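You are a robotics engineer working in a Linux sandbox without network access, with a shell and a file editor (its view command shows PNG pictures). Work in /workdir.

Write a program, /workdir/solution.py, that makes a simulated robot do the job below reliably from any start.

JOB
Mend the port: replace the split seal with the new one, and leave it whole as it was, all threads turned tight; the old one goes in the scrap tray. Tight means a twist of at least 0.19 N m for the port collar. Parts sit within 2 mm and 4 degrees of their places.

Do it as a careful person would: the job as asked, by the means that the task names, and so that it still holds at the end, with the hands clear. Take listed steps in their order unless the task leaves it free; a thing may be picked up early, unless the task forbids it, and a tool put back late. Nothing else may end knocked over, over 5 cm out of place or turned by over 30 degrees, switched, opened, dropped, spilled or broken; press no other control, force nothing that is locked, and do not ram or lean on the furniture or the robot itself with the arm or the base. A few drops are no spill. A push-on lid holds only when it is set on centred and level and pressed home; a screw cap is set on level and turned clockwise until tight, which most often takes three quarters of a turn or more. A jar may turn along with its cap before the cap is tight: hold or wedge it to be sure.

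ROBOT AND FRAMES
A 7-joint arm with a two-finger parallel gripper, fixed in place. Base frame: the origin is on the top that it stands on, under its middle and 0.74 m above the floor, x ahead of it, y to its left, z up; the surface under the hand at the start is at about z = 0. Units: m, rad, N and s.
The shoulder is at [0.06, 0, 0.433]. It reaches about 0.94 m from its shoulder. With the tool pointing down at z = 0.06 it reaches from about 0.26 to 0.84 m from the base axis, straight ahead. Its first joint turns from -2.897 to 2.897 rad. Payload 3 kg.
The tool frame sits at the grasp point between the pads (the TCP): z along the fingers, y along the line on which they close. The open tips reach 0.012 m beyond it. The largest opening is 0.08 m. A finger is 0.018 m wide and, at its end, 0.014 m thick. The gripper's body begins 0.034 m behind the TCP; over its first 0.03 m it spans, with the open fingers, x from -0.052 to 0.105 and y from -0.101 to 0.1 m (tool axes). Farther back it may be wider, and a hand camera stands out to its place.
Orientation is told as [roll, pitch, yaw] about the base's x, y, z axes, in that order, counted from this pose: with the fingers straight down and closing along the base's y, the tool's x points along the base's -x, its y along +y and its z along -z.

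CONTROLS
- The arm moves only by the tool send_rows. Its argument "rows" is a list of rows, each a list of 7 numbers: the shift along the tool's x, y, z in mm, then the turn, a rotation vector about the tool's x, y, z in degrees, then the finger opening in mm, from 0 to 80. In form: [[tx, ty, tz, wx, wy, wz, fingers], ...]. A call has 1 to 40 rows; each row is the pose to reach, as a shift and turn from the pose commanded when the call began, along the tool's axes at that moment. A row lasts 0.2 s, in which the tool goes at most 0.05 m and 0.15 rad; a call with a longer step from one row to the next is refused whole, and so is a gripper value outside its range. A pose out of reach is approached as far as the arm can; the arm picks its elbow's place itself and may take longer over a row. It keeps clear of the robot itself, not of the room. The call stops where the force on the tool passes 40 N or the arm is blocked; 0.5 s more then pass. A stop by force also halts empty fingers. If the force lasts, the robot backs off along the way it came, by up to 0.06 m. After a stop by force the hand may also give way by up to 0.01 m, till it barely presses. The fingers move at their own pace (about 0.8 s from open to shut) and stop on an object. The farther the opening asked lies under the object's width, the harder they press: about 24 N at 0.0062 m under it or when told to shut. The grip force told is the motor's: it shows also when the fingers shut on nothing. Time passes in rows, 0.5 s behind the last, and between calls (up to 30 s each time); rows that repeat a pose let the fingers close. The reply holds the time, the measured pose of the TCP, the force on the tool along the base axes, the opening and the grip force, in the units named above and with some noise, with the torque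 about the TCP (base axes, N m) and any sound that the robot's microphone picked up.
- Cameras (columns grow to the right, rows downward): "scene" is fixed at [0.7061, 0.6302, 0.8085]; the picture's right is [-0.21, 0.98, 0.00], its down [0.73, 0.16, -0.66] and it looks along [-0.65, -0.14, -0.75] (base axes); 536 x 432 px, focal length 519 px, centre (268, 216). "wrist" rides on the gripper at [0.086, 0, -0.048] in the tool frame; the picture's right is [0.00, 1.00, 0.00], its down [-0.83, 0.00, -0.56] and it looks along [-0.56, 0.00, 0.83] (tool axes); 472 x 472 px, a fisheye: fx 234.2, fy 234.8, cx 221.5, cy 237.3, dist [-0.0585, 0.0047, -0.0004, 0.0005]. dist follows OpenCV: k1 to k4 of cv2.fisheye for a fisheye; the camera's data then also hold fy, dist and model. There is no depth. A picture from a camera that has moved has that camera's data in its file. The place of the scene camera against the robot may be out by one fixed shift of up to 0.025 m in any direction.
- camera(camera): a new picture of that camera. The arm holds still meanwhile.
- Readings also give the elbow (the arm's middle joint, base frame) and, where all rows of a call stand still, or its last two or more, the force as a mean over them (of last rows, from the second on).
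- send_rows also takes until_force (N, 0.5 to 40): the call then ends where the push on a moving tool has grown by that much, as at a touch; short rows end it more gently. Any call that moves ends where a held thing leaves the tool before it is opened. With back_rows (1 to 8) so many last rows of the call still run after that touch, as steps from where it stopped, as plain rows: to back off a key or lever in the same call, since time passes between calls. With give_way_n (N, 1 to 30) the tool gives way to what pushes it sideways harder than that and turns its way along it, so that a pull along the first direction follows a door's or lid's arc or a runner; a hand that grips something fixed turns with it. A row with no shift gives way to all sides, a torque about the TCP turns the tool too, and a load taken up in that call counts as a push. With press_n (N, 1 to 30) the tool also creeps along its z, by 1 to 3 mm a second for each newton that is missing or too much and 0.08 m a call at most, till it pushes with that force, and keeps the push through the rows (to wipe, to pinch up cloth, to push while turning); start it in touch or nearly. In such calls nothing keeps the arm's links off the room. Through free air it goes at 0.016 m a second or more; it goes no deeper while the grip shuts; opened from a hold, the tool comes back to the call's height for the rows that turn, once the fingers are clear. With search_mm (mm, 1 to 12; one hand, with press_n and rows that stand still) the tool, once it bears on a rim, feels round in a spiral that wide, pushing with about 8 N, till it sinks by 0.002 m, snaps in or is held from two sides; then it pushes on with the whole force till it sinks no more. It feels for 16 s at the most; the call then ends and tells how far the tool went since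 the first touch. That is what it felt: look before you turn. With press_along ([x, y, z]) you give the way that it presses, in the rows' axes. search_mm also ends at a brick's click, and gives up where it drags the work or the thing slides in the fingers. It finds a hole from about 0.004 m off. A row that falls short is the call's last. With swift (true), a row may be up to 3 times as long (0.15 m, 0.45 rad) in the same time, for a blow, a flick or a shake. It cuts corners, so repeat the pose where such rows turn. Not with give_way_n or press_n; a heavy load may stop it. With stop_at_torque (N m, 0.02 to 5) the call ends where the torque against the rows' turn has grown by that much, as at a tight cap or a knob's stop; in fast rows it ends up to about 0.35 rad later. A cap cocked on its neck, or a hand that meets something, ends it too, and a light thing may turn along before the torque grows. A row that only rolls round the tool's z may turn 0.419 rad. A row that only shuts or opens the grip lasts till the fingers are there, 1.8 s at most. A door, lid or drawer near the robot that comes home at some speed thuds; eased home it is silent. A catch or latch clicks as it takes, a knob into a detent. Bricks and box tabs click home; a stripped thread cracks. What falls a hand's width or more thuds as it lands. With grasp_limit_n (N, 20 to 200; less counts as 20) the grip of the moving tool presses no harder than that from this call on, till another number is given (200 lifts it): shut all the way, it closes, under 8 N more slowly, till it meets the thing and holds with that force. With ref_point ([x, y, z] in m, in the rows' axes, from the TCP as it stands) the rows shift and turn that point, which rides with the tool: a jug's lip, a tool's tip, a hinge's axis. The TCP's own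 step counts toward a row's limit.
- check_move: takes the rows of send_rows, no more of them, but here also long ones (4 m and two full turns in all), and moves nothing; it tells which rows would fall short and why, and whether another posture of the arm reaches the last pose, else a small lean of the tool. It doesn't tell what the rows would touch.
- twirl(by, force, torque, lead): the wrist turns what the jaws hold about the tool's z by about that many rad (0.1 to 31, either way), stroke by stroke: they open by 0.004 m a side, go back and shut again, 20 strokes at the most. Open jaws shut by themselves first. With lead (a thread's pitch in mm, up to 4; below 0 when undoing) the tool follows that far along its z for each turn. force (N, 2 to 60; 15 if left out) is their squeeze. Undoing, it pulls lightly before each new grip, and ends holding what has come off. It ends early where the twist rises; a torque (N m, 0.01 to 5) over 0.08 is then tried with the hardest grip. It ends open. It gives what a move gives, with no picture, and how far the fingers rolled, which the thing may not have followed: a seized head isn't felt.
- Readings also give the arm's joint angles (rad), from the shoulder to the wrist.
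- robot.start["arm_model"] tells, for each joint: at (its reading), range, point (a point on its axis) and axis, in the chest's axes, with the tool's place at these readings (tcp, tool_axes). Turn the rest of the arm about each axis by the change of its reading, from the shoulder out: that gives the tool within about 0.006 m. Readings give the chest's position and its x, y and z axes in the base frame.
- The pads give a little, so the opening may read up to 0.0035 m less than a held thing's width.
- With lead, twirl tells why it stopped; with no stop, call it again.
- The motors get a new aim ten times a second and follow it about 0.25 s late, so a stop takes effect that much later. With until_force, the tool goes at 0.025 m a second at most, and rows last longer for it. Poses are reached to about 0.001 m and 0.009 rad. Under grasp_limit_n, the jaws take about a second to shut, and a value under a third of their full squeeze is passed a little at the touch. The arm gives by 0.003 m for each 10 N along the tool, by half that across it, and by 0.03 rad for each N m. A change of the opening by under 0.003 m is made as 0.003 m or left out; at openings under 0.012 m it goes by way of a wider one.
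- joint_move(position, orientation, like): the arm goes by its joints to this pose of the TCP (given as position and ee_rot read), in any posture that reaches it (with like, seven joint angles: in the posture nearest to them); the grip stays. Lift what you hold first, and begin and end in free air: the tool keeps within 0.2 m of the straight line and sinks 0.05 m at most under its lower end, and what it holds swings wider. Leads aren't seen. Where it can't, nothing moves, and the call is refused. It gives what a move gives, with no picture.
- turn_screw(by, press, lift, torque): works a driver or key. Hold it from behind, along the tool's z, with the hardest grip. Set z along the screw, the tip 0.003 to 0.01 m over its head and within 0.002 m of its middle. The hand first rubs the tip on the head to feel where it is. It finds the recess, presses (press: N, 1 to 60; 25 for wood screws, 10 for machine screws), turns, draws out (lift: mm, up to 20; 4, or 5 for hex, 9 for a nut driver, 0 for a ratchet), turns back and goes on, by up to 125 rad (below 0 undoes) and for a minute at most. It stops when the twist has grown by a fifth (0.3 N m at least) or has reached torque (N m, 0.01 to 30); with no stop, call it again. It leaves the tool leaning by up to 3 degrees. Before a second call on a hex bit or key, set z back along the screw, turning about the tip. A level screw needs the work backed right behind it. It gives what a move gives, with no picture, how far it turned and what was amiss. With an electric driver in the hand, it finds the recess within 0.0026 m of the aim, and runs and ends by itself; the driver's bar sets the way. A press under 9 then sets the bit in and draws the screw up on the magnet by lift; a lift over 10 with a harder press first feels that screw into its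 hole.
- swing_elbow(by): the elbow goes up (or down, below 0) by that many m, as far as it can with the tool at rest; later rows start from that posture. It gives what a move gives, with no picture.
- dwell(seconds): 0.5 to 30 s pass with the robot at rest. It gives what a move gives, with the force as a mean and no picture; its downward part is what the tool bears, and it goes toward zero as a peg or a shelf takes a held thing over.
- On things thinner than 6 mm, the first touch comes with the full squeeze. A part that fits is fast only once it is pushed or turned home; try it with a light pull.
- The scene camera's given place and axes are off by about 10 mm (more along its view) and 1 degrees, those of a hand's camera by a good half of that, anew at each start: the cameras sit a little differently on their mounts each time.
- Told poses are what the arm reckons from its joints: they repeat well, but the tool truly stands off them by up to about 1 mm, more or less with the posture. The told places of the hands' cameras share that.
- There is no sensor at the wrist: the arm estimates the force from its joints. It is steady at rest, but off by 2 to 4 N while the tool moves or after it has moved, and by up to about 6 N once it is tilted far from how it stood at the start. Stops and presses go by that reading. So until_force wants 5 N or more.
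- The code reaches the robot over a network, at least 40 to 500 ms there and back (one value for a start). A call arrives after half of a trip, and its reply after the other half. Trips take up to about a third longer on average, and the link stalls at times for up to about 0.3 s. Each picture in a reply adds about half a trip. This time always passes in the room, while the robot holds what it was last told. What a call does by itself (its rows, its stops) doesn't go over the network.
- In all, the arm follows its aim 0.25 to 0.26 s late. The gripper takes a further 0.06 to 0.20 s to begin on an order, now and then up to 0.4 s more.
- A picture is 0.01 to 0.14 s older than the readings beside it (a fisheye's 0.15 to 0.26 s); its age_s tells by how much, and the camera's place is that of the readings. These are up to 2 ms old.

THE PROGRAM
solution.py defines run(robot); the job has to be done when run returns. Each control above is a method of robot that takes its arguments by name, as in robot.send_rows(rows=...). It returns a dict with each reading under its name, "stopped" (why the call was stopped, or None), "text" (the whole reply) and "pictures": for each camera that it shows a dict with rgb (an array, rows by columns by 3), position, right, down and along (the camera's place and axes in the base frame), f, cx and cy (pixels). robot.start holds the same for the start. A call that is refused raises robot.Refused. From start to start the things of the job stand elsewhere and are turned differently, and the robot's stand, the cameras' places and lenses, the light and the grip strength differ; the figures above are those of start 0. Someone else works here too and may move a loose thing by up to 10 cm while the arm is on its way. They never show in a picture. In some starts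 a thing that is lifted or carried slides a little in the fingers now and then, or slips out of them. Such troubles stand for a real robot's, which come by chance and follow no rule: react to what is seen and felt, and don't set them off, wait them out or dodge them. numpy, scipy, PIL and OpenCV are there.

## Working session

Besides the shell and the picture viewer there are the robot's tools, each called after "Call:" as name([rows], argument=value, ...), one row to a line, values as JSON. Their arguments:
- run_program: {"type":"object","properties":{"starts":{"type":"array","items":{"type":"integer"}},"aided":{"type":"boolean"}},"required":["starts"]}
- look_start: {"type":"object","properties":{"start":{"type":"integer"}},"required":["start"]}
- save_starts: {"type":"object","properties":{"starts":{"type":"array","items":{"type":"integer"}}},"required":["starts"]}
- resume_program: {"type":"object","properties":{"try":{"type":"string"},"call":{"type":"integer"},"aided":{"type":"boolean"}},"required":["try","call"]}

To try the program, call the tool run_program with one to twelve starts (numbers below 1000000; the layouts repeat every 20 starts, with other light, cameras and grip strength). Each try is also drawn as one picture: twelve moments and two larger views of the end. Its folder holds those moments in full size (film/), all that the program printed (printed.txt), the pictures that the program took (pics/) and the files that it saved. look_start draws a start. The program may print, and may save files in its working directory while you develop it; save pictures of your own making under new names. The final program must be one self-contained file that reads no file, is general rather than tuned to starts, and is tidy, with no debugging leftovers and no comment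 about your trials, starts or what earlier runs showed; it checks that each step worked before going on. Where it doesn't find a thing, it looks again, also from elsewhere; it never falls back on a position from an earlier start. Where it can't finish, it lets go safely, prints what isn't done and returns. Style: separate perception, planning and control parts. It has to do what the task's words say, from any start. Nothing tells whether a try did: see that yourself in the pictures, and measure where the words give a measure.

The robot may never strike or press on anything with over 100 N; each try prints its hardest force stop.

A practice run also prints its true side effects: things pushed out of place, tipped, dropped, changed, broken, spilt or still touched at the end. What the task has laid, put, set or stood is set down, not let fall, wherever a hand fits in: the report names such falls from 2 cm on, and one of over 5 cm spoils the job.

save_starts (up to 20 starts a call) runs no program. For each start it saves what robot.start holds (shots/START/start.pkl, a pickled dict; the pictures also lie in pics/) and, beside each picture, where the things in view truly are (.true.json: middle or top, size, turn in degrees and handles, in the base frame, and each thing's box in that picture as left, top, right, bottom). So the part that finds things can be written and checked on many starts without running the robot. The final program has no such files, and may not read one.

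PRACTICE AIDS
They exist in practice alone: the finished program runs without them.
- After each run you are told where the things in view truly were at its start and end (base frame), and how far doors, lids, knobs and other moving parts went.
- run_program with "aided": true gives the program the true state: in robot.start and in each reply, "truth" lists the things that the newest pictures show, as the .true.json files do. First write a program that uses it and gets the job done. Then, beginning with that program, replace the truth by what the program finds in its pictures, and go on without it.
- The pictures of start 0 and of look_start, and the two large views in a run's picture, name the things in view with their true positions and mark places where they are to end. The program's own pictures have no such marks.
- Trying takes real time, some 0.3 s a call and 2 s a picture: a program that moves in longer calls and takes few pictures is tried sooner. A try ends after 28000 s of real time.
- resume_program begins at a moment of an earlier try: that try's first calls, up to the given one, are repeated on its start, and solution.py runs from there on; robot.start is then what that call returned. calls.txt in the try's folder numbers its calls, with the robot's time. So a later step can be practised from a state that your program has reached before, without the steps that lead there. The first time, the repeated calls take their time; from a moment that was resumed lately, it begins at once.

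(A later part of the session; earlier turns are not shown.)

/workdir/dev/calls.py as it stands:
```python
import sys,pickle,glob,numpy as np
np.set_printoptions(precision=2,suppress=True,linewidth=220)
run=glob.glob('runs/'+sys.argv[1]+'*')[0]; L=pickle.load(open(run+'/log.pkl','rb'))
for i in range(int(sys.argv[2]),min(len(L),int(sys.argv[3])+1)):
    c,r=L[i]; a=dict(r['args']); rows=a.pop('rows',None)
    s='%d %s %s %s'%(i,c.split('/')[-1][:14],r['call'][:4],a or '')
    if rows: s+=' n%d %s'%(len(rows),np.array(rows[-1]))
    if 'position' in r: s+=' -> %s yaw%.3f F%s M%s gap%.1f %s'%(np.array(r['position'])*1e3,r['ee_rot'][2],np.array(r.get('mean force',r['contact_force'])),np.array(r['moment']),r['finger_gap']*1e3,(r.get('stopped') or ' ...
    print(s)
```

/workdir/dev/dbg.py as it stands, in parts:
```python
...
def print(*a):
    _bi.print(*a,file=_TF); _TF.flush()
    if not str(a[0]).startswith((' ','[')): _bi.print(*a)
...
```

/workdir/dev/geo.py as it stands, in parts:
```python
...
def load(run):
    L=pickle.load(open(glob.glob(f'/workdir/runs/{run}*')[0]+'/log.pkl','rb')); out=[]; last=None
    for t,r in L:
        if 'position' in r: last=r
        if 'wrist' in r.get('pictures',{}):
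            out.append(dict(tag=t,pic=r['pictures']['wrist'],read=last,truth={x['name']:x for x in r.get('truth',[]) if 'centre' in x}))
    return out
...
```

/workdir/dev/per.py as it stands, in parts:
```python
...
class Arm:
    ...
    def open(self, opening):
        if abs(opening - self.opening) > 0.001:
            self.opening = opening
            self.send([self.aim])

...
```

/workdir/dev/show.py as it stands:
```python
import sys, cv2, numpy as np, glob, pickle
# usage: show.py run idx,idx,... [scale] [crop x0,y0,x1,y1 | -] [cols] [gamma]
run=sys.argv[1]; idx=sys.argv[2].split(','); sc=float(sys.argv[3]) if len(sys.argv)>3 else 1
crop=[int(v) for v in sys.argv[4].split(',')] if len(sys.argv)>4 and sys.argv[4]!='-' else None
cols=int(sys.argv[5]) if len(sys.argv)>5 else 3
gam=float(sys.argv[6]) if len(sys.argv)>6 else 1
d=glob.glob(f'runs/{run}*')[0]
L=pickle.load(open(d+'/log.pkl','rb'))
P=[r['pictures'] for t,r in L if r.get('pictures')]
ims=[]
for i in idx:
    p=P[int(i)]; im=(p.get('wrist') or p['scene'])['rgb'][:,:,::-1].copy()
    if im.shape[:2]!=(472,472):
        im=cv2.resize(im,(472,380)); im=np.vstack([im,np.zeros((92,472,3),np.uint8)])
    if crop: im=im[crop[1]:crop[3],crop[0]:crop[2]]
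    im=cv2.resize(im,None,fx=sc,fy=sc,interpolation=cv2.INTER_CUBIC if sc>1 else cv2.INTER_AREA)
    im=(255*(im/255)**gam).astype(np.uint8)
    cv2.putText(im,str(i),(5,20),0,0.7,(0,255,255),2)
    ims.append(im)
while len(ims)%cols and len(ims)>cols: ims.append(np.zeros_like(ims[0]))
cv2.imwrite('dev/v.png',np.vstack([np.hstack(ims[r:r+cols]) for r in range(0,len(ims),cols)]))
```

Call:
run_program(starts=[0,1,2,3,5,7,8,9,10,11,13,14], aided=true)

```text
start 0: the program ran to its end; ended at 684 s after 456 calls; force stops 1, the hardest at 40 N; side effects: none; picture: runs/025_start0/film.png
truly, at the start (base frame, m): new seal middle [0.069, 0.367, 0.012], turned -167.0 degrees; port window middle [0.163, 0.573, 0.076], turned 45.0 degrees; silver pressure ring middle [0.163, 0.573, 0.085], turned 45.0 degrees; port collar middle [0.163, 0.573, 0.076], turned 45.0 degrees; scrap tray top [0.214, 0.469, 0.012], turned 157.0 degrees; scrap tray middle [0.214, 0.469, 0.019], turned 157.0 degrees; teal dive housing middle [0.163, 0.573, 0.039], turned 45.0 degrees; housing repair board middle [0.159, 0.576, 0.008], turned 45.0 degrees
truly, at the end (base frame, m): port window middle [0.163, 0.573, 0.077], turned 44.0 degrees; silver pressure ring middle [0.163, 0.574, 0.085], turned 78.0 degrees; port collar middle [0.163, 0.573, 0.076], turned 152.0 degrees; split seal middle [0.216, 0.468, 0.016], turned -66.0 degrees; scrap tray top [0.214, 0.469, 0.012], turned 157.0 degrees; scrap tray middle [0.214, 0.469, 0.019], turned 157.0 degrees; teal dive housing middle [0.163, 0.573, 0.039], turned 44.0 degrees; housing repair board middle [0.159, 0.577, 0.008], turned 45.0 degrees
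Trying again: a pose was out of reach.
The port is mended.
setbacks 1

start 1: the program ran to its end; ended at 642 s after 479 calls; force stops 0; side effects: none; picture: runs/025_start1/film.png
truly, at the start (base frame, m): new seal middle [0.365, 0.251, 0.012], turned -165.0 degrees; port window middle [0.52, 0.19, 0.076], turned 0.0 degrees; silver pressure ring middle [0.52, 0.19, 0.085], turned 0.0 degrees; port collar middle [0.52, 0.19, 0.076], turned 0.0 degrees; scrap tray top [0.72, 0.165, 0.012], turned 0.0 degrees; teal dive housing middle [0.52, 0.19, 0.039], turned 0.0 degrees; housing repair board middle [0.52, 0.195, 0.008], turned 0.0 degrees; scrap tray middle [0.72, 0.165, 0.019], turned 0.0 degrees
truly, at the end (base frame, m): port window middle [0.521, 0.191, 0.076], turned -62.0 degrees; silver pressure ring middle [0.521, 0.191, 0.085], turned -11.0 degrees; port collar middle [0.52, 0.19, 0.076], turned 121.0 degrees; split seal middle [0.72, 0.166, 0.016], turned 1.0 degrees; scrap tray top [0.721, 0.165, 0.012], turned 0.0 degrees; teal dive housing middle [0.52, 0.19, 0.039], turned -1.0 degrees; scrap tray middle [0.721, 0.165, 0.019], turned 0.0 degrees; housing repair board middle [0.52, 0.195, 0.008], turned 0.0 degrees; housing port leaflet middle [0.605, 0.473, 0.133], turned 2.0 degrees
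The port is mended.
setbacks 0

start 2: the program ran to its end; ended at 599 s after 448 calls; force stops 0; side effects: none; picture: runs/025_start2/film.png
truly, at the start (base frame, m): new seal middle [0.377, 0.199, 0.004], turned 25.0 degrees; port window middle [0.403, -0.007, 0.076], turned -135.0 degrees; silver pressure ring middle [0.403, -0.007, 0.085], turned -135.0 degrees; port collar middle [0.403, -0.007, 0.076], turned -135.0 degrees; scrap tray top [0.244, -0.131, 0.012], turned -135.0 degrees; teal dive housing middle [0.403, -0.007, 0.039], turned -135.0 degrees; housing repair board middle [0.407, -0.011, 0.008], turned -135.0 degrees
truly, at the end (base frame, m): new seal middle [0.377, 0.199, 0.004], turned 25.0 degrees; port window middle [0.527, 0.017, 0.015], turned 105.0 degrees; silver pressure ring middle [0.477, 0.08, 0.012], turned -122.0 degrees; port collar middle [0.315, -0.095, 0.026], turned -66.0 degrees; split seal middle [0.339, 0.043, 0.012], turned -15.0 degrees; scrap tray top [0.243, -0.131, 0.012], turned -135.0 degrees; teal dive housing middle [0.403, -0.008, 0.039], turned -135.0 degrees; housing repair board middle [0.407, -0.011, 0.008], turned -135.0 degrees; scrap tray middle [0.243, -0.131, 0.019], turned -135.0 degrees; housing port leaflet middle [0.591, -0.195, 0.133], turned -133.0 degrees
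Trying again: a pose was out of reach.
Trying again: a pose was out of reach.
Trying again: a pose was out of reach.
Trying again: a pose was out of reach.
Trying again: a pose was out of reach.
Trying again: a pose was out of reach.
Trying again: a pose was out of reach.
Trying again: a pose was out of reach.
Trying again: a pose was out of reach.
Traceback (most recent call last):
  File "solution.py", line 918, in attempt
    return step(*arguments)
  File "solution.py", line 1386, in g
    try: r=f(*a,**k); o=_fmt(r); return r
           ~^^^^^^^^
  File "solution.py", line 945, in scrap
    self.lay(choose(self.bench, self.arm.aim, laying_poses(self.hold, at_height(self.bench.tray.centre, TRAY_FLOOR)),
    ~~~~~~~~^^^^^^^^^^^^^^^^^^^^^^^^^^^^^^^^^^^^^^^^^^^^^^^^^^^^^^^^^^^^^^^^^^^^^^^^^^^^^^^^^^^^^^^^^^^^^^^^^^^^^^^^^
  File "solution.py", line 1386, in g
    try: r=f(*a,**k); o=_fmt(r); return r
           ~^^^^^^^^
  File "solution.py", line 1227, in lay
    self.go(shifted(pose, 0.02 * UP))
    ~~~~~~~^^^^^^^^^^^^^^^^^^^^^^^^^^
  File "solution.py", line 1138, in go
    self.arm.travel(pose, 0.025 if self.hold else 0.045)
    ~~~~~~~~~~~~~~~^^^^^^^^^^^^^^^^^^^^^^^^^^^^^^^^^^^^^
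  File "solution.py", line 840, in travel
    raise Setback("a pose was out of reach")
<run_path>.Setback: a pose was out of reach

During handling of the above exception, another exception occurred:

Traceback (most recent call last):
  File "solution.py", line 1404, in run
    try: _run(_Rob(robot))
         ~~~~^^^^^^^^^^^^^
  File "solution.py", line 1338, in run
    job.run()
    ~~~~~~~^^
  File "solution.py", line 908, in run
    self.persist(self.scrap)
    ~~~~~~~~~~~~^^^^^^^^^^^^
  File "solution.py", line 926, in persist
    if not any(self.attempt(step, *arguments) for _ in range(TRIES)):
           ~~~^^^^^^^^^^^^^^^^^^^^^^^^^^^^^^^^^^^^^^^^^^^^^^^^^^^^^^
  File "solution.py", line 926, in <genexpr>
    if not any(self.attempt(step, *arguments) for _ in range(TRIES)):
               ~~~~~~~~~~~~^^^^^^^^^^^^^^^^^^
  File "solution.py", line 921, in attempt
    self.get_free()
    ~~~~~~~~~~~~~^^
  File "solution.py", line 1399, in _capped
    if _SB[0]==9: raise RuntimeError('too many setbacks')
                  ^^^^^^^^^^^^^^^^^^^^^^^^^^^^^^^^^^^^^^^
RuntimeError: too many setbacks

setbacks 9

start 3: the program ran to its end; ended at 591 s after 460 calls; force stops 0; side effects: none; picture: runs/025_start3/film.png
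truly, at the start (base frame, m): new seal middle [0.291, 0.237, 0.012], turned 168.0 degrees; port window middle [0.52, 0.19, 0.076], turned 0.0 degrees; silver pressure ring middle [0.52, 0.19, 0.085], turned 0.0 degrees; port collar middle [0.52, 0.19, 0.076], turned 0.0 degrees; scrap tray top [0.72, 0.165, 0.012], turned 0.0 degrees; teal dive housing middle [0.52, 0.19, 0.039], turned 0.0 degrees; housing repair board middle [0.52, 0.195, 0.008], turned 0.0 degrees; scrap tray middle [0.72, 0.165, 0.019], turned 0.0 degrees; housing port leaflet middle [0.458, 0.461, 0.133], turned -2.0 degrees
truly, at the end (base frame, m): port window middle [0.52, 0.19, 0.076], turned -60.0 degrees; silver pressure ring middle [0.52, 0.189, 0.085], turned 0.0 degrees; port collar middle [0.52, 0.19, 0.076], turned 122.0 degrees; split seal middle [0.72, 0.166, 0.016], turned 45.0 degrees; scrap tray top [0.72, 0.165, 0.012], turned 0.0 degrees; teal dive housing middle [0.52, 0.19, 0.039], turned -1.0 degrees; scrap tray middle [0.72, 0.165, 0.019], turned 0.0 degrees; housing repair board middle [0.52, 0.195, 0.008], turned 0.0 degrees; housing port leaflet middle [0.458, 0.461, 0.133], turned -2.0 degrees
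The port is mended.
setbacks 0

start 5: the program ran to its end; ended at 619 s after 471 calls; force stops 0; side effects: none; picture: runs/025_start5/film.png
truly, at the start (base frame, m): new seal middle [0.432, 0.191, 0.012], turned -47.0 degrees; port window middle [0.47, 0.29, 0.076], turned 0.0 degrees; silver pressure ring middle [0.47, 0.29, 0.085], turned 0.0 degrees; port collar middle [0.47, 0.29, 0.076], turned 0.0 degrees; scrap tray top [0.67, 0.265, 0.012], turned 0.0 degrees; teal dive housing middle [0.47, 0.29, 0.039], turned 0.0 degrees; housing repair board middle [0.47, 0.295, 0.008], turned 0.0 degrees; scrap tray middle [0.67, 0.265, 0.019], turned 0.0 degrees
truly, at the end (base frame, m): port window middle [0.471, 0.291, 0.076], turned -61.0 degrees; silver pressure ring middle [0.471, 0.29, 0.085], turned -5.0 degrees; port collar middle [0.47, 0.29, 0.076], turned 107.0 degrees; split seal middle [0.67, 0.265, 0.016], turned -75.0 degrees; scrap tray top [0.671, 0.265, 0.012], turned 0.0 degrees; teal dive housing middle [0.47, 0.29, 0.039], turned -1.0 degrees; scrap tray middle [0.671, 0.265, 0.019], turned 0.0 degrees; housing repair board middle [0.47, 0.295, 0.008], turned 0.0 degrees; housing port leaflet middle [0.391, 0.553, 0.133], turned 0.0 degrees
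The port is mended.
setbacks 0

start 7: the program ran to its end; ended at 701 s after 502 calls; force stops 0; side effects: none; picture: runs/025_start7/film.png
truly, at the start (base frame, m): new seal middle [0.232, 0.262, 0.011], turned -59.0 degrees; port window middle [0.52, 0.29, 0.076], turned 0.0 degrees; silver pressure ring middle [0.52, 0.29, 0.085], turned 0.0 degrees; port collar middle [0.52, 0.29, 0.076], turned 0.0 degrees; scrap tray top [0.72, 0.265, 0.012], turned 0.0 degrees; teal dive housing middle [0.52, 0.29, 0.039], turned 0.0 degrees; housing repair board middle [0.52, 0.295, 0.008], turned 0.0 degrees; housing port leaflet middle [0.598, 0.542, 0.133], turned 0.0 degrees
truly, at the end (base frame, m): port window middle [0.52, 0.29, 0.076], turned -65.0 degrees; silver pressure ring middle [0.521, 0.29, 0.085], turned -9.0 degrees; port collar middle [0.52, 0.29, 0.076], turned 121.0 degrees; split seal middle [0.72, 0.265, 0.016], turned 1.0 degrees; scrap tray top [0.72, 0.265, 0.012], turned 0.0 degrees; teal dive housing middle [0.52, 0.29, 0.039], turned -1.0 degrees; scrap tray middle [0.72, 0.265, 0.019], turned 0.0 degrees; housing port leaflet middle [0.598, 0.542, 0.133], turned 0.0 degrees; housing repair board middle [0.52, 0.295, 0.008], turned 0.0 degrees
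The port is mended.
setbacks 0

start 8: the program ran to its end; ended at 634 s after 532 calls; force stops 0; side effects: none; picture: runs/025_start8/film.png
truly, at the start (base frame, m): new seal middle [0.257, 0.21, 0.012], turned -176.0 degrees; port window middle [0.52, 0.19, 0.076], turned 0.0 degrees; silver pressure ring middle [0.52, 0.19, 0.085], turned 0.0 degrees; port collar middle [0.52, 0.19, 0.076], turned 0.0 degrees; scrap tray top [0.72, 0.165, 0.012], turned 0.0 degrees; housing port leaflet middle [0.536, 0.456, 0.133], turned 2.0 degrees; teal dive housing middle [0.52, 0.19, 0.039], turned 0.0 degrees; housing repair board middle [0.52, 0.195, 0.008], turned 0.0 degrees; scrap tray middle [0.72, 0.165, 0.019], turned 0.0 degrees
truly, at the end (base frame, m): port window middle [0.521, 0.19, 0.076], turned -62.0 degrees; silver pressure ring middle [0.521, 0.19, 0.085], turned 0.0 degrees; port collar middle [0.52, 0.19, 0.076], turned 127.0 degrees; split seal middle [0.72, 0.165, 0.016], turned -2.0 degrees; scrap tray top [0.72, 0.165, 0.012], turned 0.0 degrees; teal dive housing middle [0.52, 0.19, 0.039], turned -1.0 degrees; scrap tray middle [0.72, 0.165, 0.019], turned 0.0 degrees; housing repair board middle [0.52, 0.195, 0.008], turned 0.0 degrees; housing port leaflet middle [0.536, 0.456, 0.133], turned 2.0 degrees
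The port is mended.
setbacks 0

start 9: the program ran to its end; ended at 83 s after 89 calls; force stops 0; side effects: pressed on leaflet shelves with the arm or base; picture: runs/025_start9/film.png
truly, at the start (base frame, m): new seal middle [0.015, -0.253, 0.01], turned -35.0 degrees; port window middle [0.14, -0.42, 0.076], turned -90.0 degrees; silver pressure ring middle [0.14, -0.42, 0.085], turned -90.0 degrees; port collar middle [0.14, -0.42, 0.076], turned -90.0 degrees; scrap tray top [0.115, -0.62, 0.012], turned -90.0 degrees; housing port leaflet middle [0.393, -0.366, 0.133], turned -91.0 degrees; teal dive housing middle [0.14, -0.42, 0.039], turned -90.0 degrees; housing repair board middle [0.145, -0.42, 0.008], turned -90.0 degrees; scrap tray middle [0.115, -0.62, 0.019], turned -90.0 degrees
truly, at the end (base frame, m): new seal middle [0.015, -0.253, 0.01], turned -35.0 degrees; port window middle [0.14, -0.42, 0.076], turned -90.0 degrees; silver pressure ring middle [0.14, -0.42, 0.085], turned -90.0 degrees; port collar middle [0.14, -0.42, 0.076], turned -90.0 degrees; scrap tray top [0.115, -0.62, 0.012], turned -90.0 degrees; teal dive housing middle [0.14, -0.42, 0.039], turned -90.0 degrees; housing repair board middle [0.145, -0.42, 0.008], turned -90.0 degrees; housing port leaflet middle [0.393, -0.366, 0.133], turned -91.0 degrees; scrap tray middle [0.115, -0.62, 0.019], turned -90.0 degrees
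now the measured one).
While getting the hand free: the arm was stopped on its way (stopped in row 2: the arm was blocked (forearm on something outside); the commanded pose is now the measured one).
While getting the hand free: the arm was stopped on its way (stopped in row 2: the arm was blocked (forearm on something outside); the commanded pose is now the measured one).
While getting the hand free: the arm was stopped on its way (stopped in row 2: the arm was blocked (forearm on something outside); the commanded pose is now the measured one).
Traceback (most recent call last):
  File "solution.py", line 918, in attempt
    return step(*arguments)
  File "solution.py", line 1386, in g
    try: r=f(*a,**k); o=_fmt(r); return r
           ~^^^^^^^^
  File "solution.py", line 1014, in get_bearings
    view, housing = self.find_housing()
                    ~~~~~~~~~~~~~~~~~^^
  File "solution.py", line 1050, in find_housing
    view = self.look_from(pose)
  File "solution.py", line 1001, in look_from
    self.go(pose)
    ~~~~~~~^^^^^^
  File "solution.py", line 1138, in go
    self.arm.travel(pose, 0.025 if self.hold else 0.045)
    ~~~~~~~~~~~~~~~^^^^^^^^^^^^^^^^^^^^^^^^^^^^^^^^^^^^^
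  File "solution.py", line 836, in travel
    raise Setback(f"the arm was stopped on its way ({self.reading['stopped']})")
<run_path>.Setback: the arm was stopped on its way (stopped in row 2: the arm was blocked (forearm on something outside); the commanded pose is now the measured one)

During handling of the above exception, another exception occurred:

Traceback (most recent call last):
  File "solution.py", line 1404, in run
    try: _run(_Rob(robot))
         ~~~~^^^^^^^^^^^^^
  File "solution.py", line 1338, in run
    job.run()
    ~~~~~~~^^
  File "solution.py", line 904, in run
    self.persist(self.get_bearings)
    ~~~~~~~~~~~~^^^^^^^^^^^^^^^^^^^
  File "solution.py", line 926, in persist
    if not any(self.attempt(step, *arguments) for _ in range(TRIES)):
           ~~~^^^^^^^^^^^^^^^^^^^^^^^^^^^^^^^^^^^^^^^^^^^^^^^^^^^^^^
  File "solution.py", line 926, in <genexpr>
    if not any(self.attempt(step, *arguments) for _ in range(TRIES)):
               ~~~~~~~~~~~~^^^^^^^^^^^^^^^^^^
  File "solution.py", line 921, in attempt
    self.get_free()
    ~~~~~~~~~~~~~^^
  File "solution.py", line 1399, in _capped
    if _SB[0]==9: raise RuntimeError('too many setbacks')
                  ^^^^^^^^^^^^^^^^^^^^^^^^^^^^^^^^^^^^^^^
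RuntimeError: too many setbacks

setbacks 9

start 10: the program ran to its end; ended at 398 s after 341 calls; force stops 0; side effects: none; picture: runs/025_start10/film.png
truly, at the start (base frame, m): new seal middle [0.009, 0.336, 0.012], turned -180.0 degrees; port window middle [0.163, 0.431, 0.076], turned 45.0 degrees; silver pressure ring middle [0.163, 0.431, 0.085], turned 45.0 degrees; port collar middle [0.163, 0.431, 0.076], turned 45.0 degrees; scrap tray top [0.322, 0.555, 0.012], turned 45.0 degrees; teal dive housing middle [0.163, 0.431, 0.039], turned 45.0 degrees; housing repair board middle [0.159, 0.435, 0.008], turned 45.0 degrees; scrap tray middle [0.322, 0.555, 0.019], turned 45.0 degrees
truly, at the end (base frame, m): new seal middle [0.009, 0.336, 0.012], turned -180.0 degrees; port window middle [0.163, 0.431, 0.076], turned 45.0 degrees; silver pressure ring middle [0.163, 0.431, 0.085], turned 45.0 degrees; port collar middle [0.163, 0.431, 0.076], turned 45.0 degrees; split seal middle [0.163, 0.431, 0.068], turned 45.0 degrees; scrap tray top [0.322, 0.555, 0.012], turned 45.0 degrees; teal dive housing middle [0.163, 0.431, 0.039], turned 45.0 degrees; housing repair board middle [0.159, 0.435, 0.008], turned 45.0 degrees
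a pose was out of reach.
Trying again: a pose was out of reach.
Trying again: a pose was out of reach.
Trying again: a pose was out of reach.
Trying again: a pose was out of reach.
Trying again: a pose was out of reach.
Trying again: a pose was out of reach.
Trying again: a pose was out of reach.
Trying again: a pose was out of reach.
Traceback (most recent call last):
  File "solution.py", line 918, in attempt
    return step(*arguments)
  File "solution.py", line 1386, in g
    try: r=f(*a,**k); o=_fmt(r); return r
           ~^^^^^^^^
  File "solution.py", line 1038, in get_bearings
    self.find(NEW_SEAL)
    ~~~~~~~~~^^^^^^^^^^
  File "solution.py", line 1386, in g
    try: r=f(*a,**k); o=_fmt(r); return r
           ~^^^^^^^^
  File "solution.py", line 1082, in find
    spot = self.search(part, self.overview, middle, 0.36)
  File "solution.py", line 1386, in g
    try: r=f(*a,**k); o=_fmt(r); return r
           ~^^^^^^^^
  File "solution.py", line 1103, in search
    spot = pose and self.inspect(part, fit.spot, self.look_from(pose))
                                                 ~~~~~~~~~~~~~~^^^^^^
  File "solution.py", line 1001, in look_from
    self.go(pose)
    ~~~~~~~^^^^^^
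  File "solution.py", line 1138, in go
    self.arm.travel(pose, 0.025 if self.hold else 0.045)
    ~~~~~~~~~~~~~~~^^^^^^^^^^^^^^^^^^^^^^^^^^^^^^^^^^^^^
  File "solution.py", line 840, in travel
    raise Setback("a pose was out of reach")
<run_path>.Setback: a pose was out of reach

During handling of the above exception, another exception occurred:

Traceback (most recent call last):
  File "solution.py", line 1404, in run
    try: _run(_Rob(robot))
         ~~~~^^^^^^^^^^^^^
  File "solution.py", line 1338, in run
    job.run()
    ~~~~~~~^^
  File "solution.py", line 904, in run
    self.persist(self.get_bearings)
    ~~~~~~~~~~~~^^^^^^^^^^^^^^^^^^^
  File "solution.py", line 926, in persist
    if not any(self.attempt(step, *arguments) for _ in range(TRIES)):
           ~~~^^^^^^^^^^^^^^^^^^^^^^^^^^^^^^^^^^^^^^^^^^^^^^^^^^^^^^
  File "solution.py", line 926, in <genexpr>
    if not any(self.attempt(step, *arguments) for _ in range(TRIES)):
               ~~~~~~~~~~~~^^^^^^^^^^^^^^^^^^
  File "solution.py", line 921, in attempt
    self.get_free()
    ~~~~~~~~~~~~~^^
  File "solution.py", line 1399, in _capped
    if _SB[0]==9: raise RuntimeError('too many setbacks')
                  ^^^^^^^^^^^^^^^^^^^^^^^^^^^^^^^^^^^^^^^
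RuntimeError: too many setbacks

setbacks 9

start 11: the program ran to its end; ended at 969 s after 610 calls; force stops 1, the hardest at 82 N; side effects: none; picture: runs/025_start11/film.png
truly, at the start (base frame, m): new seal middle [0.022, 0.354, 0.012], turned 18.0 degrees; port window middle [0.163, 0.573, 0.076], turned 45.0 degrees; silver pressure ring middle [0.163, 0.573, 0.085], turned 45.0 degrees; port collar middle [0.163, 0.573, 0.076], turned 45.0 degrees; scrap tray top [0.322, 0.697, 0.012], turned 45.0 degrees; teal dive housing middle [0.163, 0.573, 0.039], turned 45.0 degrees; housing repair board middle [0.159, 0.576, 0.008], turned 45.0 degrees; scrap tray middle [0.322, 0.697, 0.019], turned 45.0 degrees; housing port leaflet middle [-0.024, 0.745, 0.133], turned 43.0 degrees
truly, at the end (base frame, m): port window middle [0.163, 0.574, 0.076], turned -45.0 degrees; silver pressure ring middle [0.163, 0.575, 0.085], turned 76.0 degrees; port collar middle [0.163, 0.573, 0.076], turned -92.0 degrees; split seal middle [0.323, 0.698, 0.016], turned 83.0 degrees; scrap tray top [0.322, 0.697, 0.012], turned 45.0 degrees; teal dive housing middle [0.163, 0.573, 0.039], turned 44.0 degrees; scrap tray middle [0.322, 0.697, 0.019], turned 45.0 degrees; housing repair board middle [0.159, 0.577, 0.008], turned 45.0 degrees; housing port leaflet middle [-0.024, 0.745, 0.133], turned 43.0 degrees
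Trying again: a pose was out of reach.
The port is mended.
setbacks 1

start 13: the program ran to its end; ended at 75 s after 71 calls; force stops 0; side effects: none; picture: runs/025_start13/film.png
truly, at the start (base frame, m): new seal middle [0.328, 0.164, 0.012], turned -7.0 degrees; port window middle [0.42, 0.24, 0.076], turned 0.0 degrees; silver pressure ring middle [0.42, 0.24, 0.085], turned 0.0 degrees; port collar middle [0.42, 0.24, 0.076], turned 0.0 degrees; scrap tray top [0.62, 0.215, 0.012], turned 0.0 degrees; teal dive housing middle [0.42, 0.24, 0.039], turned 0.0 degrees; housing repair board middle [0.42, 0.245, 0.008], turned 0.0 degrees; housing port leaflet middle [0.403, 0.507, 0.133], turned -2.0 degrees; scrap tray middle [0.62, 0.215, 0.019], turned 0.0 degrees
truly, at the end (base frame, m): new seal middle [0.328, 0.164, 0.012], turned -7.0 degrees; port window middle [0.42, 0.24, 0.076], turned 0.0 degrees; silver pressure ring middle [0.42, 0.24, 0.085], turned 0.0 degrees; port collar middle [0.42, 0.24, 0.076], turned 0.0 degrees; split seal middle [0.42, 0.24, 0.068], turned 0.0 degrees; scrap tray top [0.62, 0.215, 0.012], turned 0.0 degrees; teal dive housing middle [0.42, 0.24, 0.039], turned 0.0 degrees; housing repair board middle [0.42, 0.245, 0.008], turned 0.0 degrees; housing port leaflet middle [0.403, 0.507, 0.133], turned -2.0 degrees; scrap tray middle [0.62, 0.215, 0.019], turned 0.0 degrees
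 hand free: a pose was out of reach.
Trying again: a pose was out of reach.
While getting the hand free: a pose was out of reach.
While getting the hand free: a pose was out of reach.
While getting the hand free: a pose was out of reach.
Trying again: a pose was out of reach.
While getting the hand free: a pose was out of reach.
While getting the hand free: a pose was out of reach.
While getting the hand free: a pose was out of reach.
Trying again: a pose was out of reach.
While getting the hand free: a pose was out of reach.
While getting the hand free: a pose was out of reach.
While getting the hand free: a pose was out of reach.
Trying again: a pose was out of reach.
While getting the hand free: a pose was out of reach.
While getting the hand free: a pose was out of reach.
While getting the hand free: a pose was out of reach.
The hand could not withdraw: a pose was out of reach.
Traceback (most recent call last):
  File "solution.py", line 918, in attempt
    return step(*arguments)
  File "solution.py", line 1386, in g
    try: r=f(*a,**k); o=_fmt(r); return r
           ~^^^^^^^^
  File "solution.py", line 1013, in get_bearings
    arm.travel(Pose(at_height(arm.aim.position, max(arm.aim.position[2], SURVEY_HEIGHT)), arm.aim.axes))
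    ~~~~~~~~~~^^^^^^^^^^^^^^^^^^^^^^^^^^^^^^^^^^^^^^^^^^^^^^^^^^^^^^^^^^^^^^^^^^^^^^^^^^^^^^^^^^^^^^^^^^
  File "solution.py", line 840, in travel
    raise Setback("a pose was out of reach")
<run_path>.Setback: a pose was out of reach

During handling of the above exception, another exception occurred:

Traceback (most recent call last):
  File "solution.py", line 1404, in run
    try: _run(_Rob(robot))
         ~~~~^^^^^^^^^^^^^
  File "solution.py", line 1338, in run
    job.run()
    ~~~~~~~^^
  File "solution.py", line 904, in run
    self.persist(self.get_bearings)
    ~~~~~~~~~~~~^^^^^^^^^^^^^^^^^^^
  File "solution.py", line 926, in persist
    if not any(self.attempt(step, *arguments) for _ in range(TRIES)):
           ~~~^^^^^^^^^^^^^^^^^^^^^^^^^^^^^^^^^^^^^^^^^^^^^^^^^^^^^^
  File "solution.py", line 926, in <genexpr>
    if not any(self.attempt(step, *arguments) for _ in range(TRIES)):
               ~~~~~~~~~~~~^^^^^^^^^^^^^^^^^^
  File "solution.py", line 921, in attempt
    self.get_free()
    ~~~~~~~~~~~~~^^
  File "solution.py", line 1399, in _capped
    if _SB[0]==9: raise RuntimeError('too many setbacks')
                  ^^^^^^^^^^^^^^^^^^^^^^^^^^^^^^^^^^^^^^^
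RuntimeError: too many setbacks

setbacks 9

start 14: the program ran to its end; ended at 81 s after 75 calls; force stops 0; side effects: none; picture: runs/025_start14/film.png
truly, at the start (base frame, m): new seal middle [0.302, 0.179, 0.012], turned 61.0 degrees; port window middle [0.52, 0.29, 0.076], turned 0.0 degrees; port collar middle [0.52, 0.29, 0.076], turned 0.0 degrees; scrap tray top [0.72, 0.265, 0.012], turned 0.0 degrees; teal dive housing middle [0.52, 0.29, 0.039], turned 0.0 degrees; housing repair board middle [0.52, 0.295, 0.008], turned 0.0 degrees
truly, at the end (base frame, m): new seal middle [0.302, 0.179, 0.012], turned 61.0 degrees; port window middle [0.52, 0.29, 0.076], turned 0.0 degrees; port collar middle [0.52, 0.29, 0.076], turned 0.0 degrees; scrap tray top [0.72, 0.265, 0.012], turned 0.0 degrees; teal dive housing middle [0.52, 0.29, 0.039], turned 0.0 degrees; housing repair board middle [0.52, 0.295, 0.008], turned 0.0 degrees
 hand free: a pose was out of reach.
Trying again: a pose was out of reach.
While getting the hand free: a pose was out of reach.
While getting the hand free: a pose was out of reach.
While getting the hand free: a pose was out of reach.
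Trying again: a pose was out of reach.
While getting the hand free: a pose was out of reach.
While getting the hand free: a pose was out of reach.
While getting the hand free: a pose was out of reach.
Trying again: a pose was out of reach.
While getting the hand free: a pose was out of reach.
While getting the hand free: a pose was out of reach.
While getting the hand free: a pose was out of reach.
Trying again: a pose was out of reach.
While getting the hand free: a pose was out of reach.
While getting the hand free: a pose was out of reach.
While getting the hand free: a pose was out of reach.
The hand could not withdraw: a pose was out of reach.
Traceback (most recent call last):
  File "solution.py", line 918, in attempt
    return step(*arguments)
  File "solution.py", line 1386, in g
    try: r=f(*a,**k); o=_fmt(r); return r
           ~^^^^^^^^
  File "solution.py", line 1013, in get_bearings
    arm.travel(Pose(at_height(arm.aim.position, max(arm.aim.position[2], SURVEY_HEIGHT)), arm.aim.axes))
    ~~~~~~~~~~^^^^^^^^^^^^^^^^^^^^^^^^^^^^^^^^^^^^^^^^^^^^^^^^^^^^^^^^^^^^^^^^^^^^^^^^^^^^^^^^^^^^^^^^^^
  File "solution.py", line 840, in travel
    raise Setback("a pose was out of reach")
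<run_path>.Setback: a pose was out of reach

During handling of the above exception, another exception occurred:

Traceback (most recent call last):
  File "solution.py", line 1404, in run
    try: _run(_Rob(robot))
         ~~~~^^^^^^^^^^^^^
  File "solution.py", line 1338, in run
    job.run()
    ~~~~~~~^^
  File "solution.py", line 904, in run
    self.persist(self.get_bearings)
    ~~~~~~~~~~~~^^^^^^^^^^^^^^^^^^^
  File "solution.py", line 926, in persist
    if not any(self.attempt(step, *arguments) for _ in range(TRIES)):
           ~~~^^^^^^^^^^^^^^^^^^^^^^^^^^^^^^^^^^^^^^^^^^^^^^^^^^^^^^
  File "solution.py", line 926, in <genexpr>
    if not any(self.attempt(step, *arguments) for _ in range(TRIES)):
               ~~~~~~~~~~~~^^^^^^^^^^^^^^^^^^
  File "solution.py", line 921, in attempt
    self.get_free()
    ~~~~~~~~~~~~~^^
  File "solution.py", line 1399, in _capped
    if _SB[0]==9: raise RuntimeError('too many setbacks')
                  ^^^^^^^^^^^^^^^^^^^^^^^^^^^^^^^^^^^^^^^
RuntimeError: too many setbacks

setbacks 9
```

```bash
cd /workdir; cat > dev/why.py <<'EOF'
# why.py RUN : calls that were stopped oddly or fell short
import sys,pickle,glob,numpy as np
np.set_printoptions(precision=2,suppress=True,linewidth=220)
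for d in sorted(glob.glob('runs/'+sys.argv[1])):
  L=pickle.load(open(d+'/log.pkl','rb')); n=0; prev=None
  for i,(c,r) in enumerate(L):
    t=r.get('text','')
    if 'position' in r:
      if i and (any(w in t for w in('short','reach','blocked','passed','limit')) or (r.get('stopped') and 'changed by' not in r['stopped'] and 'torque grew' not in r['stopped'])):
        n+=1
        if n<=int(sys.argv[2]):
            print(d[5:],i,c[-50:],'from',np.array(prev['position']),'%.2f'%prev['ee_rot'][2],'q',np.array(prev['joint angles']),'\n    to',np.array(r['position']),np.array(r['ee_rot']),'q',np.array(r['joint angles']),'el',np.array(r['elbow']),'row',np.array(r['args'].get('rows',[[0]])[-1]))
            print('    ',[l[:330] for l in t.split('\n') if any(w in l for w in('short','reach','blocked','passed','limit','stopped'))])
      prev=r
EOF
python3 dev/why.py '025_*' 2
```

```text
025_start0 257 fit:new seal/make_fast:new seal/feel_top:new seal from [0.16 0.57 0.09] 2.09 q [ 0.92  0.8   0.43  1.98 -0.68  0.51 -0.25] 
    to [0.16 0.57 0.08] [0.   0.01 2.09] q [ 0.92  0.81  0.43  1.98 -0.68  0.51 -0.25] el [0.2  0.24 0.6 ] row [ 0.  0.  0.  0.  0.  0. 26.]
     ['stopped in row 3: the force on the tool passed its limit at 40 N (the readings are from after the stop); the commanded pose is now the measured one']
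025_start10 35 get_bearings/find:new seal/search:new seal from [0.09 0.39 0.22] -2.62 q [ 0.14 -0.09  1.41  2.77  0.25  0.4  -2.35] 
    to [-0.06  0.3   0.22] [ 0.    0.   -2.62] q [ 2.18 -0.2  -0.28  2.98 -0.15  0.36 -1.61] el [0.07 0.03 0.76] row [-182.5     2.3     0.14   -0.16    0.05   -0.05   79.9 ]
     ["out of reach, approached as far as the arm can: row 5 (row 5: the arm would meet the robot's body; short by 0.011 m and 0.0 rad)"]
025_start10 73 get_bearings/find:new seal/search:new seal from [-0.07  0.29  0.22] -2.62 q [ 2.46 -0.22 -0.57  2.98 -0.33  0.37 -1.45] 
    to [-0.07  0.29  0.2 ] [-0.   -0.   -2.62] q [ 2.7  -0.11 -0.81  2.97 -0.31  0.26 -1.47] el [0.07 0.06 0.75] row [ -0.1   -0.01 109.94  -0.05  -0.05  -0.    79.9 ]
     ["out of reach, approached as far as the arm can: row 1 (row 1: the arm would meet the robot's body; short by 0.012 m and 0.0 rad)"]
025_start11 251 fit:new seal/make_fast:new seal/feel_top:new seal from [0.16 0.57 0.09] 2.35 q [ 0.81  0.84  0.54  1.97 -0.81  0.56 -0.43] 
    to [0.16 0.57 0.08] [0.01 0.01 2.35] q [ 0.82  0.85  0.53  1.96 -0.81  0.56 -0.44] el [0.22 0.24 0.59] row [ 0.  0.  0.  0.  0.  0. 26.]
     ['stopped in row 8: the force on the tool passed its limit at 82 N (the readings are from after the stop); the commanded pose is now the measured one']
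025_start13 35 get_bearings/find:new seal/search:new seal from [0.34 0.26 0.22] 2.88 q [-0.24 -0.06  1.03  2.79  0.13  0.39 -2.22] 
    to [0.26 0.19 0.22] [-0.    0.    2.88] q [-0.06 -0.55  1.17  3.03  1.02  0.6  -2.76] el [-0.07  0.08  0.72] row [-68.86  97.34  -0.11  -0.    -0.09   0.    79.9 ]
     ["out of reach, approached as far as the arm can: row 3 (row 3: the arm would meet the robot's body; short by 0.014 m and 0.0 rad)"]
025_start13 36 get_free from [0.26 0.19 0.22] 2.88 q [-0.06 -0.55  1.17  3.03  1.02  0.6  -2.76] 
    to [0.26 0.19 0.22] [0.   0.   2.88] q [-0.05 -0.56  1.16  3.03  1.02  0.61 -2.76] el [-0.08  0.08  0.72] row [  0.08  -0.02 -20.    -0.    -0.     0.    79.9 ]
     ["out of reach, approached as far as the arm can: row 1 (row 1: the arm would meet the robot's body; short by 0.007 m and 0.0 rad)"]
025_start14 39 get_bearings/find:new seal/search:new seal from [0.44 0.31 0.2 ] 2.88 q [ 0.07  0.31  0.57  2.42 -0.37  0.48 -1.93] 
    to [0.23 0.21 0.2 ] [-0.   -0.    2.88] q [-0.07 -0.53  1.35  3.03  1.18  0.56 -2.76] el [-0.08  0.09  0.71] row [-193.91  173.29   -0.04   -0.11    0.09   -0.11   79.9 ]
     ["out of reach, approached as far as the arm can: row 6 (row 6: the arm would meet the robot's body; short by 0.028 m and 0.0 rad)"]
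025_start14 40 get_free from [0.23 0.21 0.2 ] 2.88 q [-0.07 -0.53  1.35  3.03  1.18  0.56 -2.76] 
    to [0.23 0.21 0.2 ] [-0.   -0.    2.88] q [-0.07 -0.54  1.34  3.03  1.18  0.57 -2.75] el [-0.08  0.09  0.71] row [ -0.04  -0.08 -20.    -0.     0.    -0.    79.9 ]
     ["out of reach, approached as far as the arm can: row 1 (row 1: the arm would meet the robot's body; short by 0.009 m and 0.0 rad)"]
025_start2 214 scrap/lay from [ 0.33 -0.13  0.12] -0.00 q [-2.18 -0.62  2.15  2.79  1.62  0.5  -1.55] 
    to [ 0.24 -0.14  0.12] [-0.    0.    2.13] q [-1.61 -1.44  2.08  3.03  2.07  1.38 -3.64] el [0.14 0.32 0.44] row [  96.19   -9.25   -0.06   -0.11   -0.11 -135.07    0.  ]
     ['out of reach, approached as far as the arm can: row 16 (row 16: joint 4, 7 at its end (1 is at the shoulder); short by 0.005 m and 0.087 rad)']
025_start2 242 scrap/lay from [ 0.31 -0.07  0.12] 0.79 q [-1.53 -1.08  1.98  2.93  1.87  1.01 -2.09] 
    to [ 0.24 -0.13  0.12] [0.   0.   2.11] q [-1.63 -1.33  2.06  3.03  2.03  1.28 -3.64] el [0.15 0.31 0.47] row [107.09  -0.21  -0.13   0.09   0.2  -90.03   0.  ]
     ['out of reach, approached as far as the arm can: row 11 (row 11: joint 4, 7 at its end (1 is at the shoulder); short by 0.008 m and 0.105 rad)']
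025_start9 35 get_bearings/find:new seal/search:new seal from [ 0.17 -0.35  0.22] 1.04 q [-2.2  -0.12  1.    2.83  0.24  0.39 -2.46] 
    to [ 0.12 -0.25  0.22] [0.   0.   0.43] q [-2.32 -1.12  1.47  3.04  1.42  1.13 -2.64] el [0.31 0.15 0.58] row [-63.91 125.73  -0.13  -0.04  -0.21  44.83  80.  ]
     ['out of reach, approached as far as the arm can: row 5 (row 5: joint 4 at its end (1 is at the shoulder); short by 0.008 m and 0.035 rad)']
025_start9 43 get_bearings from [ 0.23 -0.37  0.36] 0.53 q [-2.57 -1.24  1.24  2.51  1.12  1.49 -2.49] 
    to [ 0.15 -0.44  0.36] [ 0.    0.   -1.11] q [-2.86 -1.03  1.32  2.39  1.02  1.34 -1.  ] el [ 0.33 -0.01  0.61] row [177.74 -31.51  -0.17   0.08  -0.05 153.96  80.  ]
     ['stopped in row 14: the arm was blocked (forearm on something outside); the commanded pose is now the measured one']
```

View /workdir/runs/025_start9/film.png

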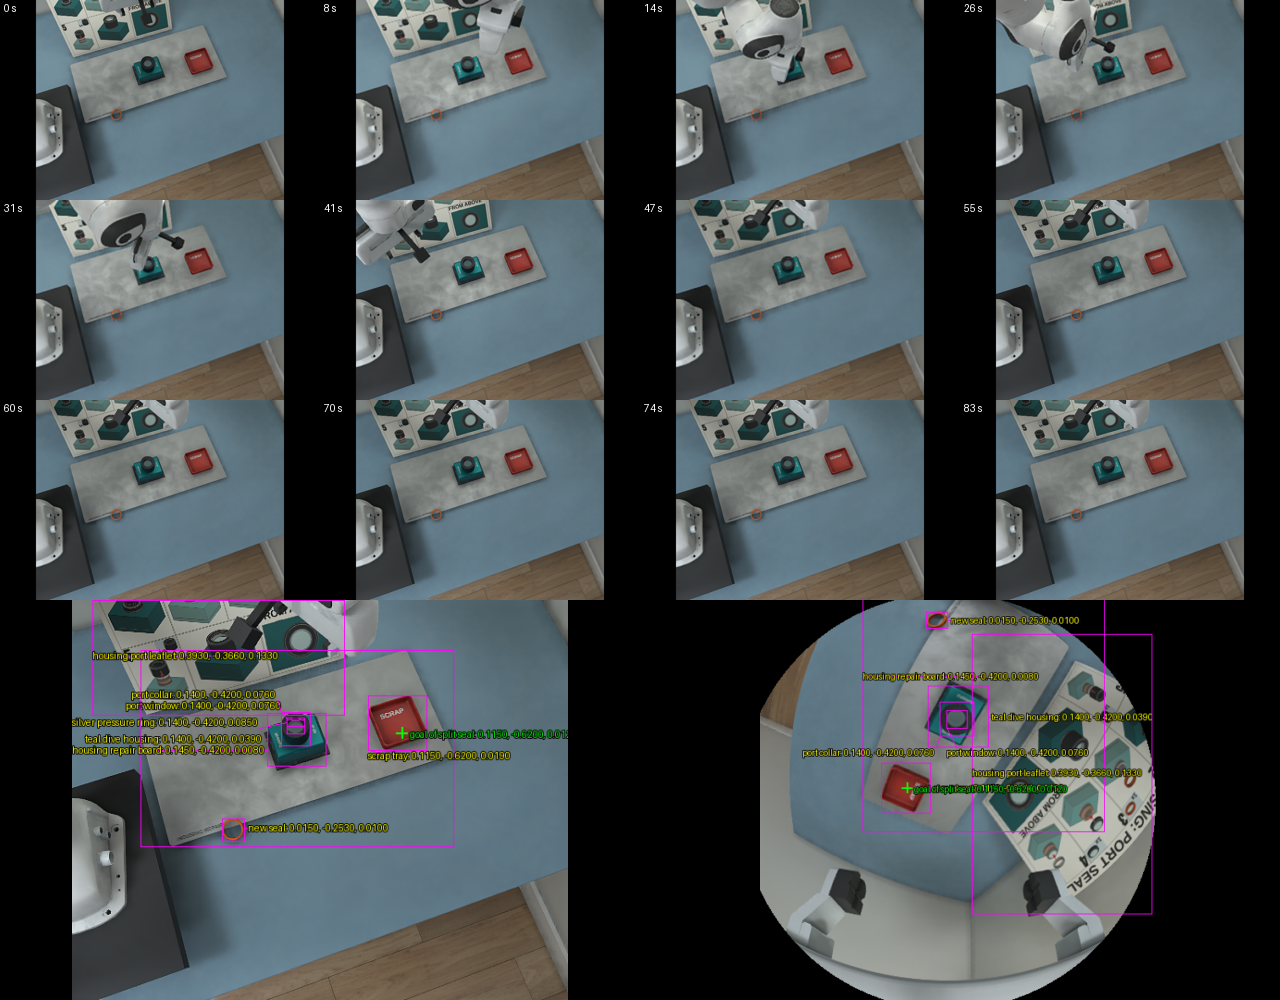

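```bash
cd /workdir && python3 dev/show.py 025_start9 0,2,3,4,5,9 0.8 - 3 0.8; python3 - <<'EOF'
import pickle,numpy as np
np.set_printoptions(precision=3,suppress=True,linewidth=200)
s=pickle.load(open('shots/9/start.pkl','rb')); m=s['arm_model']
for k,v in m.items():
    if isinstance(v,list) and isinstance(v[0],dict):
        for j in v: print(j)
    else: print(k,v)
print([k for k in s])
print(s['text'][:1500])
EOF
python3 dev/calls.py 025_start9 35 45 | cut -c1-200; python3 dev/calls.py 025_start11 247 256 | cut -c1-200;  python3 dev/calls.py 025_start0 254 262 | cut -c1-200
```

```text
at [-1.1877, -0.04398, -0.01257, 2.53265, -0.00087, 0.65153, -1.19974]
range [[-2.86234, 2.86234], [-1.72788, 1.72788], [-2.86234, 2.86234], [0.10472, 3.03687], [-2.86234, 2.86234], [-0.57596, 3.12414], [-3.64774, 2.07694]]
point [[0.06, 0.0, 0.0], [0.06, 0.0, 0.0], [0.0548, 0.0129, 0.3157], [0.0847, -0.064, 0.3194], [0.193, -0.3424, 0.0644], [0.193, -0.3424, 0.0644], [0.225, -0.4246, -0.0424]]
axis [[0.0, 0.0, 1.0], [0.9275, 0.3738, 0.0], [-0.0164, 0.0407, 0.999], [0.9321, 0.3621, 0.0006], [0.2204, -0.5661, -0.7943], [0.9319, 0.3628, 0.0], [0.0005, -0.0012, -1.0]]
slides [False, False, False, False, False, False, False]
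tcp [0.225, -0.4247, -0.1424]
tool_axes [[-1.0, -0.0002, -0.0005], [-0.0002, 1.0, -0.0012], [0.0005, -0.0012, -1.0]]
['stopped', 'text', 'time_s', 'position', 'ee_rot', 'contact_force', 'moment', 'finger_gap', 'grip_force', 'joint angles', 'elbow', 'chest position', 'chest axes', 'pictures', 'arm_model']
time_s: 0.0
position: [0.2254, -0.4247, 0.2905]
ee_rot: [-0.002, 0.0, 0.0]
contact_force: [0.0, -0.1, -0.1]
moment: [-0.01, 0.0, 0.0]
finger_gap: 0.08
grip_force: 0.2
joint angles: [-1.189, -0.044, -0.012, 2.532, -0.002, 0.651, -1.199]
elbow: [0.0849, -0.0642, 0.7522]
chest position: [0.0004, 0.0, 0.4331]
chest axes: [[1.0, 0.0004, 0.0], [-0.0004, 1.0, 0.0], [0.0, 0.0, 1.0]]
35 search:new sea send  n6 [-63.91 125.73  -0.13  -0.04  -0.21  44.83  80.  ] -> [ 115.3 -254.9  220.1] yaw0.429 F[ 1.9 -2.   0.3] M[0.05 0.15 0.2 ] gap80.0 
36 get_free send  n2 [  0.04  -0.   -20.     0.    -0.     0.    80.  ] -> [ 115.5 -255.4  240.3] yaw0.433 F[ 1.7  0.3 -0.7] M[-0.04 -0.06  0.12] gap80.0 
37 get_bearings send  n3 [   0.14    0.   -119.82    0.     -0.     -0.     80.  ] -> [ 115.3 -255.3  360.6] yaw0.433 F[-0.4 -0.4 -1.5] M[-0.03 -0.3   0.17] gap80.0 
38 get_bearings dwel {'seconds': 0.5} -> [ 115.4 -255.4  360.3] yaw0.433 F[-0.67 -0.49 -0.75] M[-0.06 -0.34  0.14] gap80.0 
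39 get_bearings came {'camera': 'scene'}
40 get_bearings send  n4 [ -56.47 -155.5    -0.09    0.     -0.09   -5.27   80.  ] -> [ 232.5 -372.6  359.8] yaw0.525 F[-0.2  0.9  0.1] M[-0.3   0.01  0.03] gap80.0 
41 get_bearings dwel {'seconds': 0.5} -> [ 232.2 -373.   360. ] yaw0.525 F[-0.05  0.98  0.41] M[-0.25  0.05  0.04] gap80.0 
42 get_bearings came {'camera': 'wrist'}
43 get_bearings send  n20 [177.74 -31.51  -0.17   0.08  -0.05 153.96  80.  ] -> [ 147.4 -444.   359.8] yaw-1.113 F[ 1.4  0.6 -0.4] M[-0.22  0.01  0.04] gap80.0 stopped in row 14: the
44 get_free send  n3 [  0.   0. -20.   0.   0.   0.  80.] -> [ 146.6 -444.4  362. ] yaw-1.112 F[ 1.7  0.3 -0.8] M[-0.13  0.1   0.07] gap80.0 stopped in row 2: the 
45 get_free send  n3 [ -0.    -0.04 -20.    -0.     0.     0.    80.  ] -> [ 146.5 -444.4  362.1] yaw-1.112 F[ 2.   0.2 -0.7] M[-0.14  0.17  0.02] gap80.0 stopped in row 2: the 
247 feel_top:new s send  n1 [ 0.  0.  0.  0.  0.  0. 26.] -> [164.4 573.8 116.9] yaw2.360 F[ 2.29 -1.22 -0.54] M[0.06 0.25 0.24] gap26.1 
248 feel_top:new s send  n1 [ 0.43  1.18  0.    0.05 -0.    0.09 26.  ] -> [163.7 572.7 116.9] yaw2.360 F[ 2.8 -2.  -0.2] M[0.15 0.27 0.19] gap26.1 
249 feel_top:new s send  n1 [ 0.01  0.14 16.61  0.05 -0.    0.09 26.  ] -> [163.6 572.6 100.8] yaw2.352 F[ 0.4 -0.3  0.1] M[-0.03 -0.02  0.17] gap26.1 
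250 feel send {'until_force': 5} n10 [-0.05  0.01 19.   -0.   -0.    0.   26.  ] -> [163.2 572.4  87.8] yaw2.354 F[ 1.9 -2.4  0.5] M[0.19 0.2  0.29] gap26.1 stopped in row 9: the 
251 feel_top:new s send {'press_n': 30} n10 [ 0.  0.  0.  0.  0.  0. 26.] -> [163.6 573.2  84.3] yaw2.353 F[ 0.92 -9.52 23.43] M[-0.04  0.13  0.17] gap26.1 stopped in row 8: the 
252 feel_top:new s send  n4 [ -0.   -0.  -18.5   0.   -0.   -0.   26. ] -> [163.5 574.2 102.4] yaw2.354 F[ 1.4 -0.9 -2.6] M[0.   0.13 0.03] gap26.1 
253 get_free send  n1 [ 0.   0.   0.   0.   0.   0.  38.1] -> [163.4 574.1 102.1] yaw2.354 F[ 1.32 -0.94 -2.63] M[0.   0.12 0.04] gap38.1 
254 get_free send  n3 [  0.1    0.12 -20.     0.    -0.    -0.    38.1 ] -> [163.5 573.3 121.9] yaw2.354 F[ 1.8 -2.4 -1.8] M[ 0.08  0.11 -0.01] gap38.1 
255 find:new seal send  n1 [ 0.05  0.05 -9.05  0.   -0.    0.   38.1 ] -> [163.5 573.6 130.8] yaw2.354 F[ 0.9 -0.5 -1.8] M[0.08 0.19 0.1 ] gap38.1 
256 find:new seal send  n2 [-85.45   0.18  -0.61   0.34  -0.29  -0.13  38.1 ] -> [102.2 634.1 131.5] yaw2.354 F[ 0.9 -0.6 -0.1] M[0.07 0.09 0.22] gap38.1 
254 feel_top:new s send  n1 [ 0.  0.  0.  0.  0.  0. 26.] -> [163.  573.4 116.5] yaw2.091 F[-0.46 -0.47  0.43] M[-0.01 -0.02  0.03] gap25.9 
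255 feel_top:new s send  n1 [-0.03  0.31 16.3  -0.05  0.09 -0.08 26.  ] -> [162.6 572.7  99.9] yaw2.091 F[-1.  -0.2 -0.1] M[-0.05 -0.05  0.11] gap25.9 
256 feel send {'until_force': 5} n10 [-0.04 -0.   19.    0.   -0.    0.   26.  ] -> [162.9 573.1  87.3] yaw2.091 F[0.9 0.  1.3] M[-0.15  0.23  0.02] gap25.9 stopped in row 9: the 
257 feel_top:new s send {'press_n': 30} n10 [ 0.  0.  0.  0.  0.  0. 26.] -> [163.1 573.5  84.2] yaw2.091 F[ 0.57 -2.1   8.  ] M[-0.05  0.07  0.15] gap25.9 stopped in row 3: the 
258 feel_top:new s send  n4 [  0.   -0.  -18.5  -0.   -0.    0.   26. ] -> [162.8 574.2 102.2] yaw2.091 F[-1.6  1.  -0.3] M[-0.24 -0.12  0.02] gap25.9 
259 get_free send  n1 [ 0.   0.   0.   0.   0.   0.  37.9] -> [162.8 574.2 102. ] yaw2.091 F[-1.59  0.99 -0.26] M[-0.24 -0.12  0.02] gap38.1 
260 get_free send  n3 [  0.1  -0.  -20.   -0.   -0.   -0.   37.9] -> [163.1 573.5 122.4] yaw2.091 F[-0.5 -0.8 -0.5] M[-0.01 -0.02 -0.01] gap38.1 
261 find:new seal send  n1 [ 0.05 -0.   -9.05 -0.   -0.    0.   37.9 ] -> [162.9 573.7 131.8] yaw2.091 F[-0.9 -1.3 -0.2] M[-0.03  0.02  0.01] gap38.1 
262 find:new seal send  n2 [-85.21   0.37  -0.24   0.    -0.29  -0.19  37.9 ] -> [120.8 647.1 131.7] yaw2.091 F[ 0.1 -1.3 -0.8] M[0.06 0.09 0.01] gap38.1 
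```

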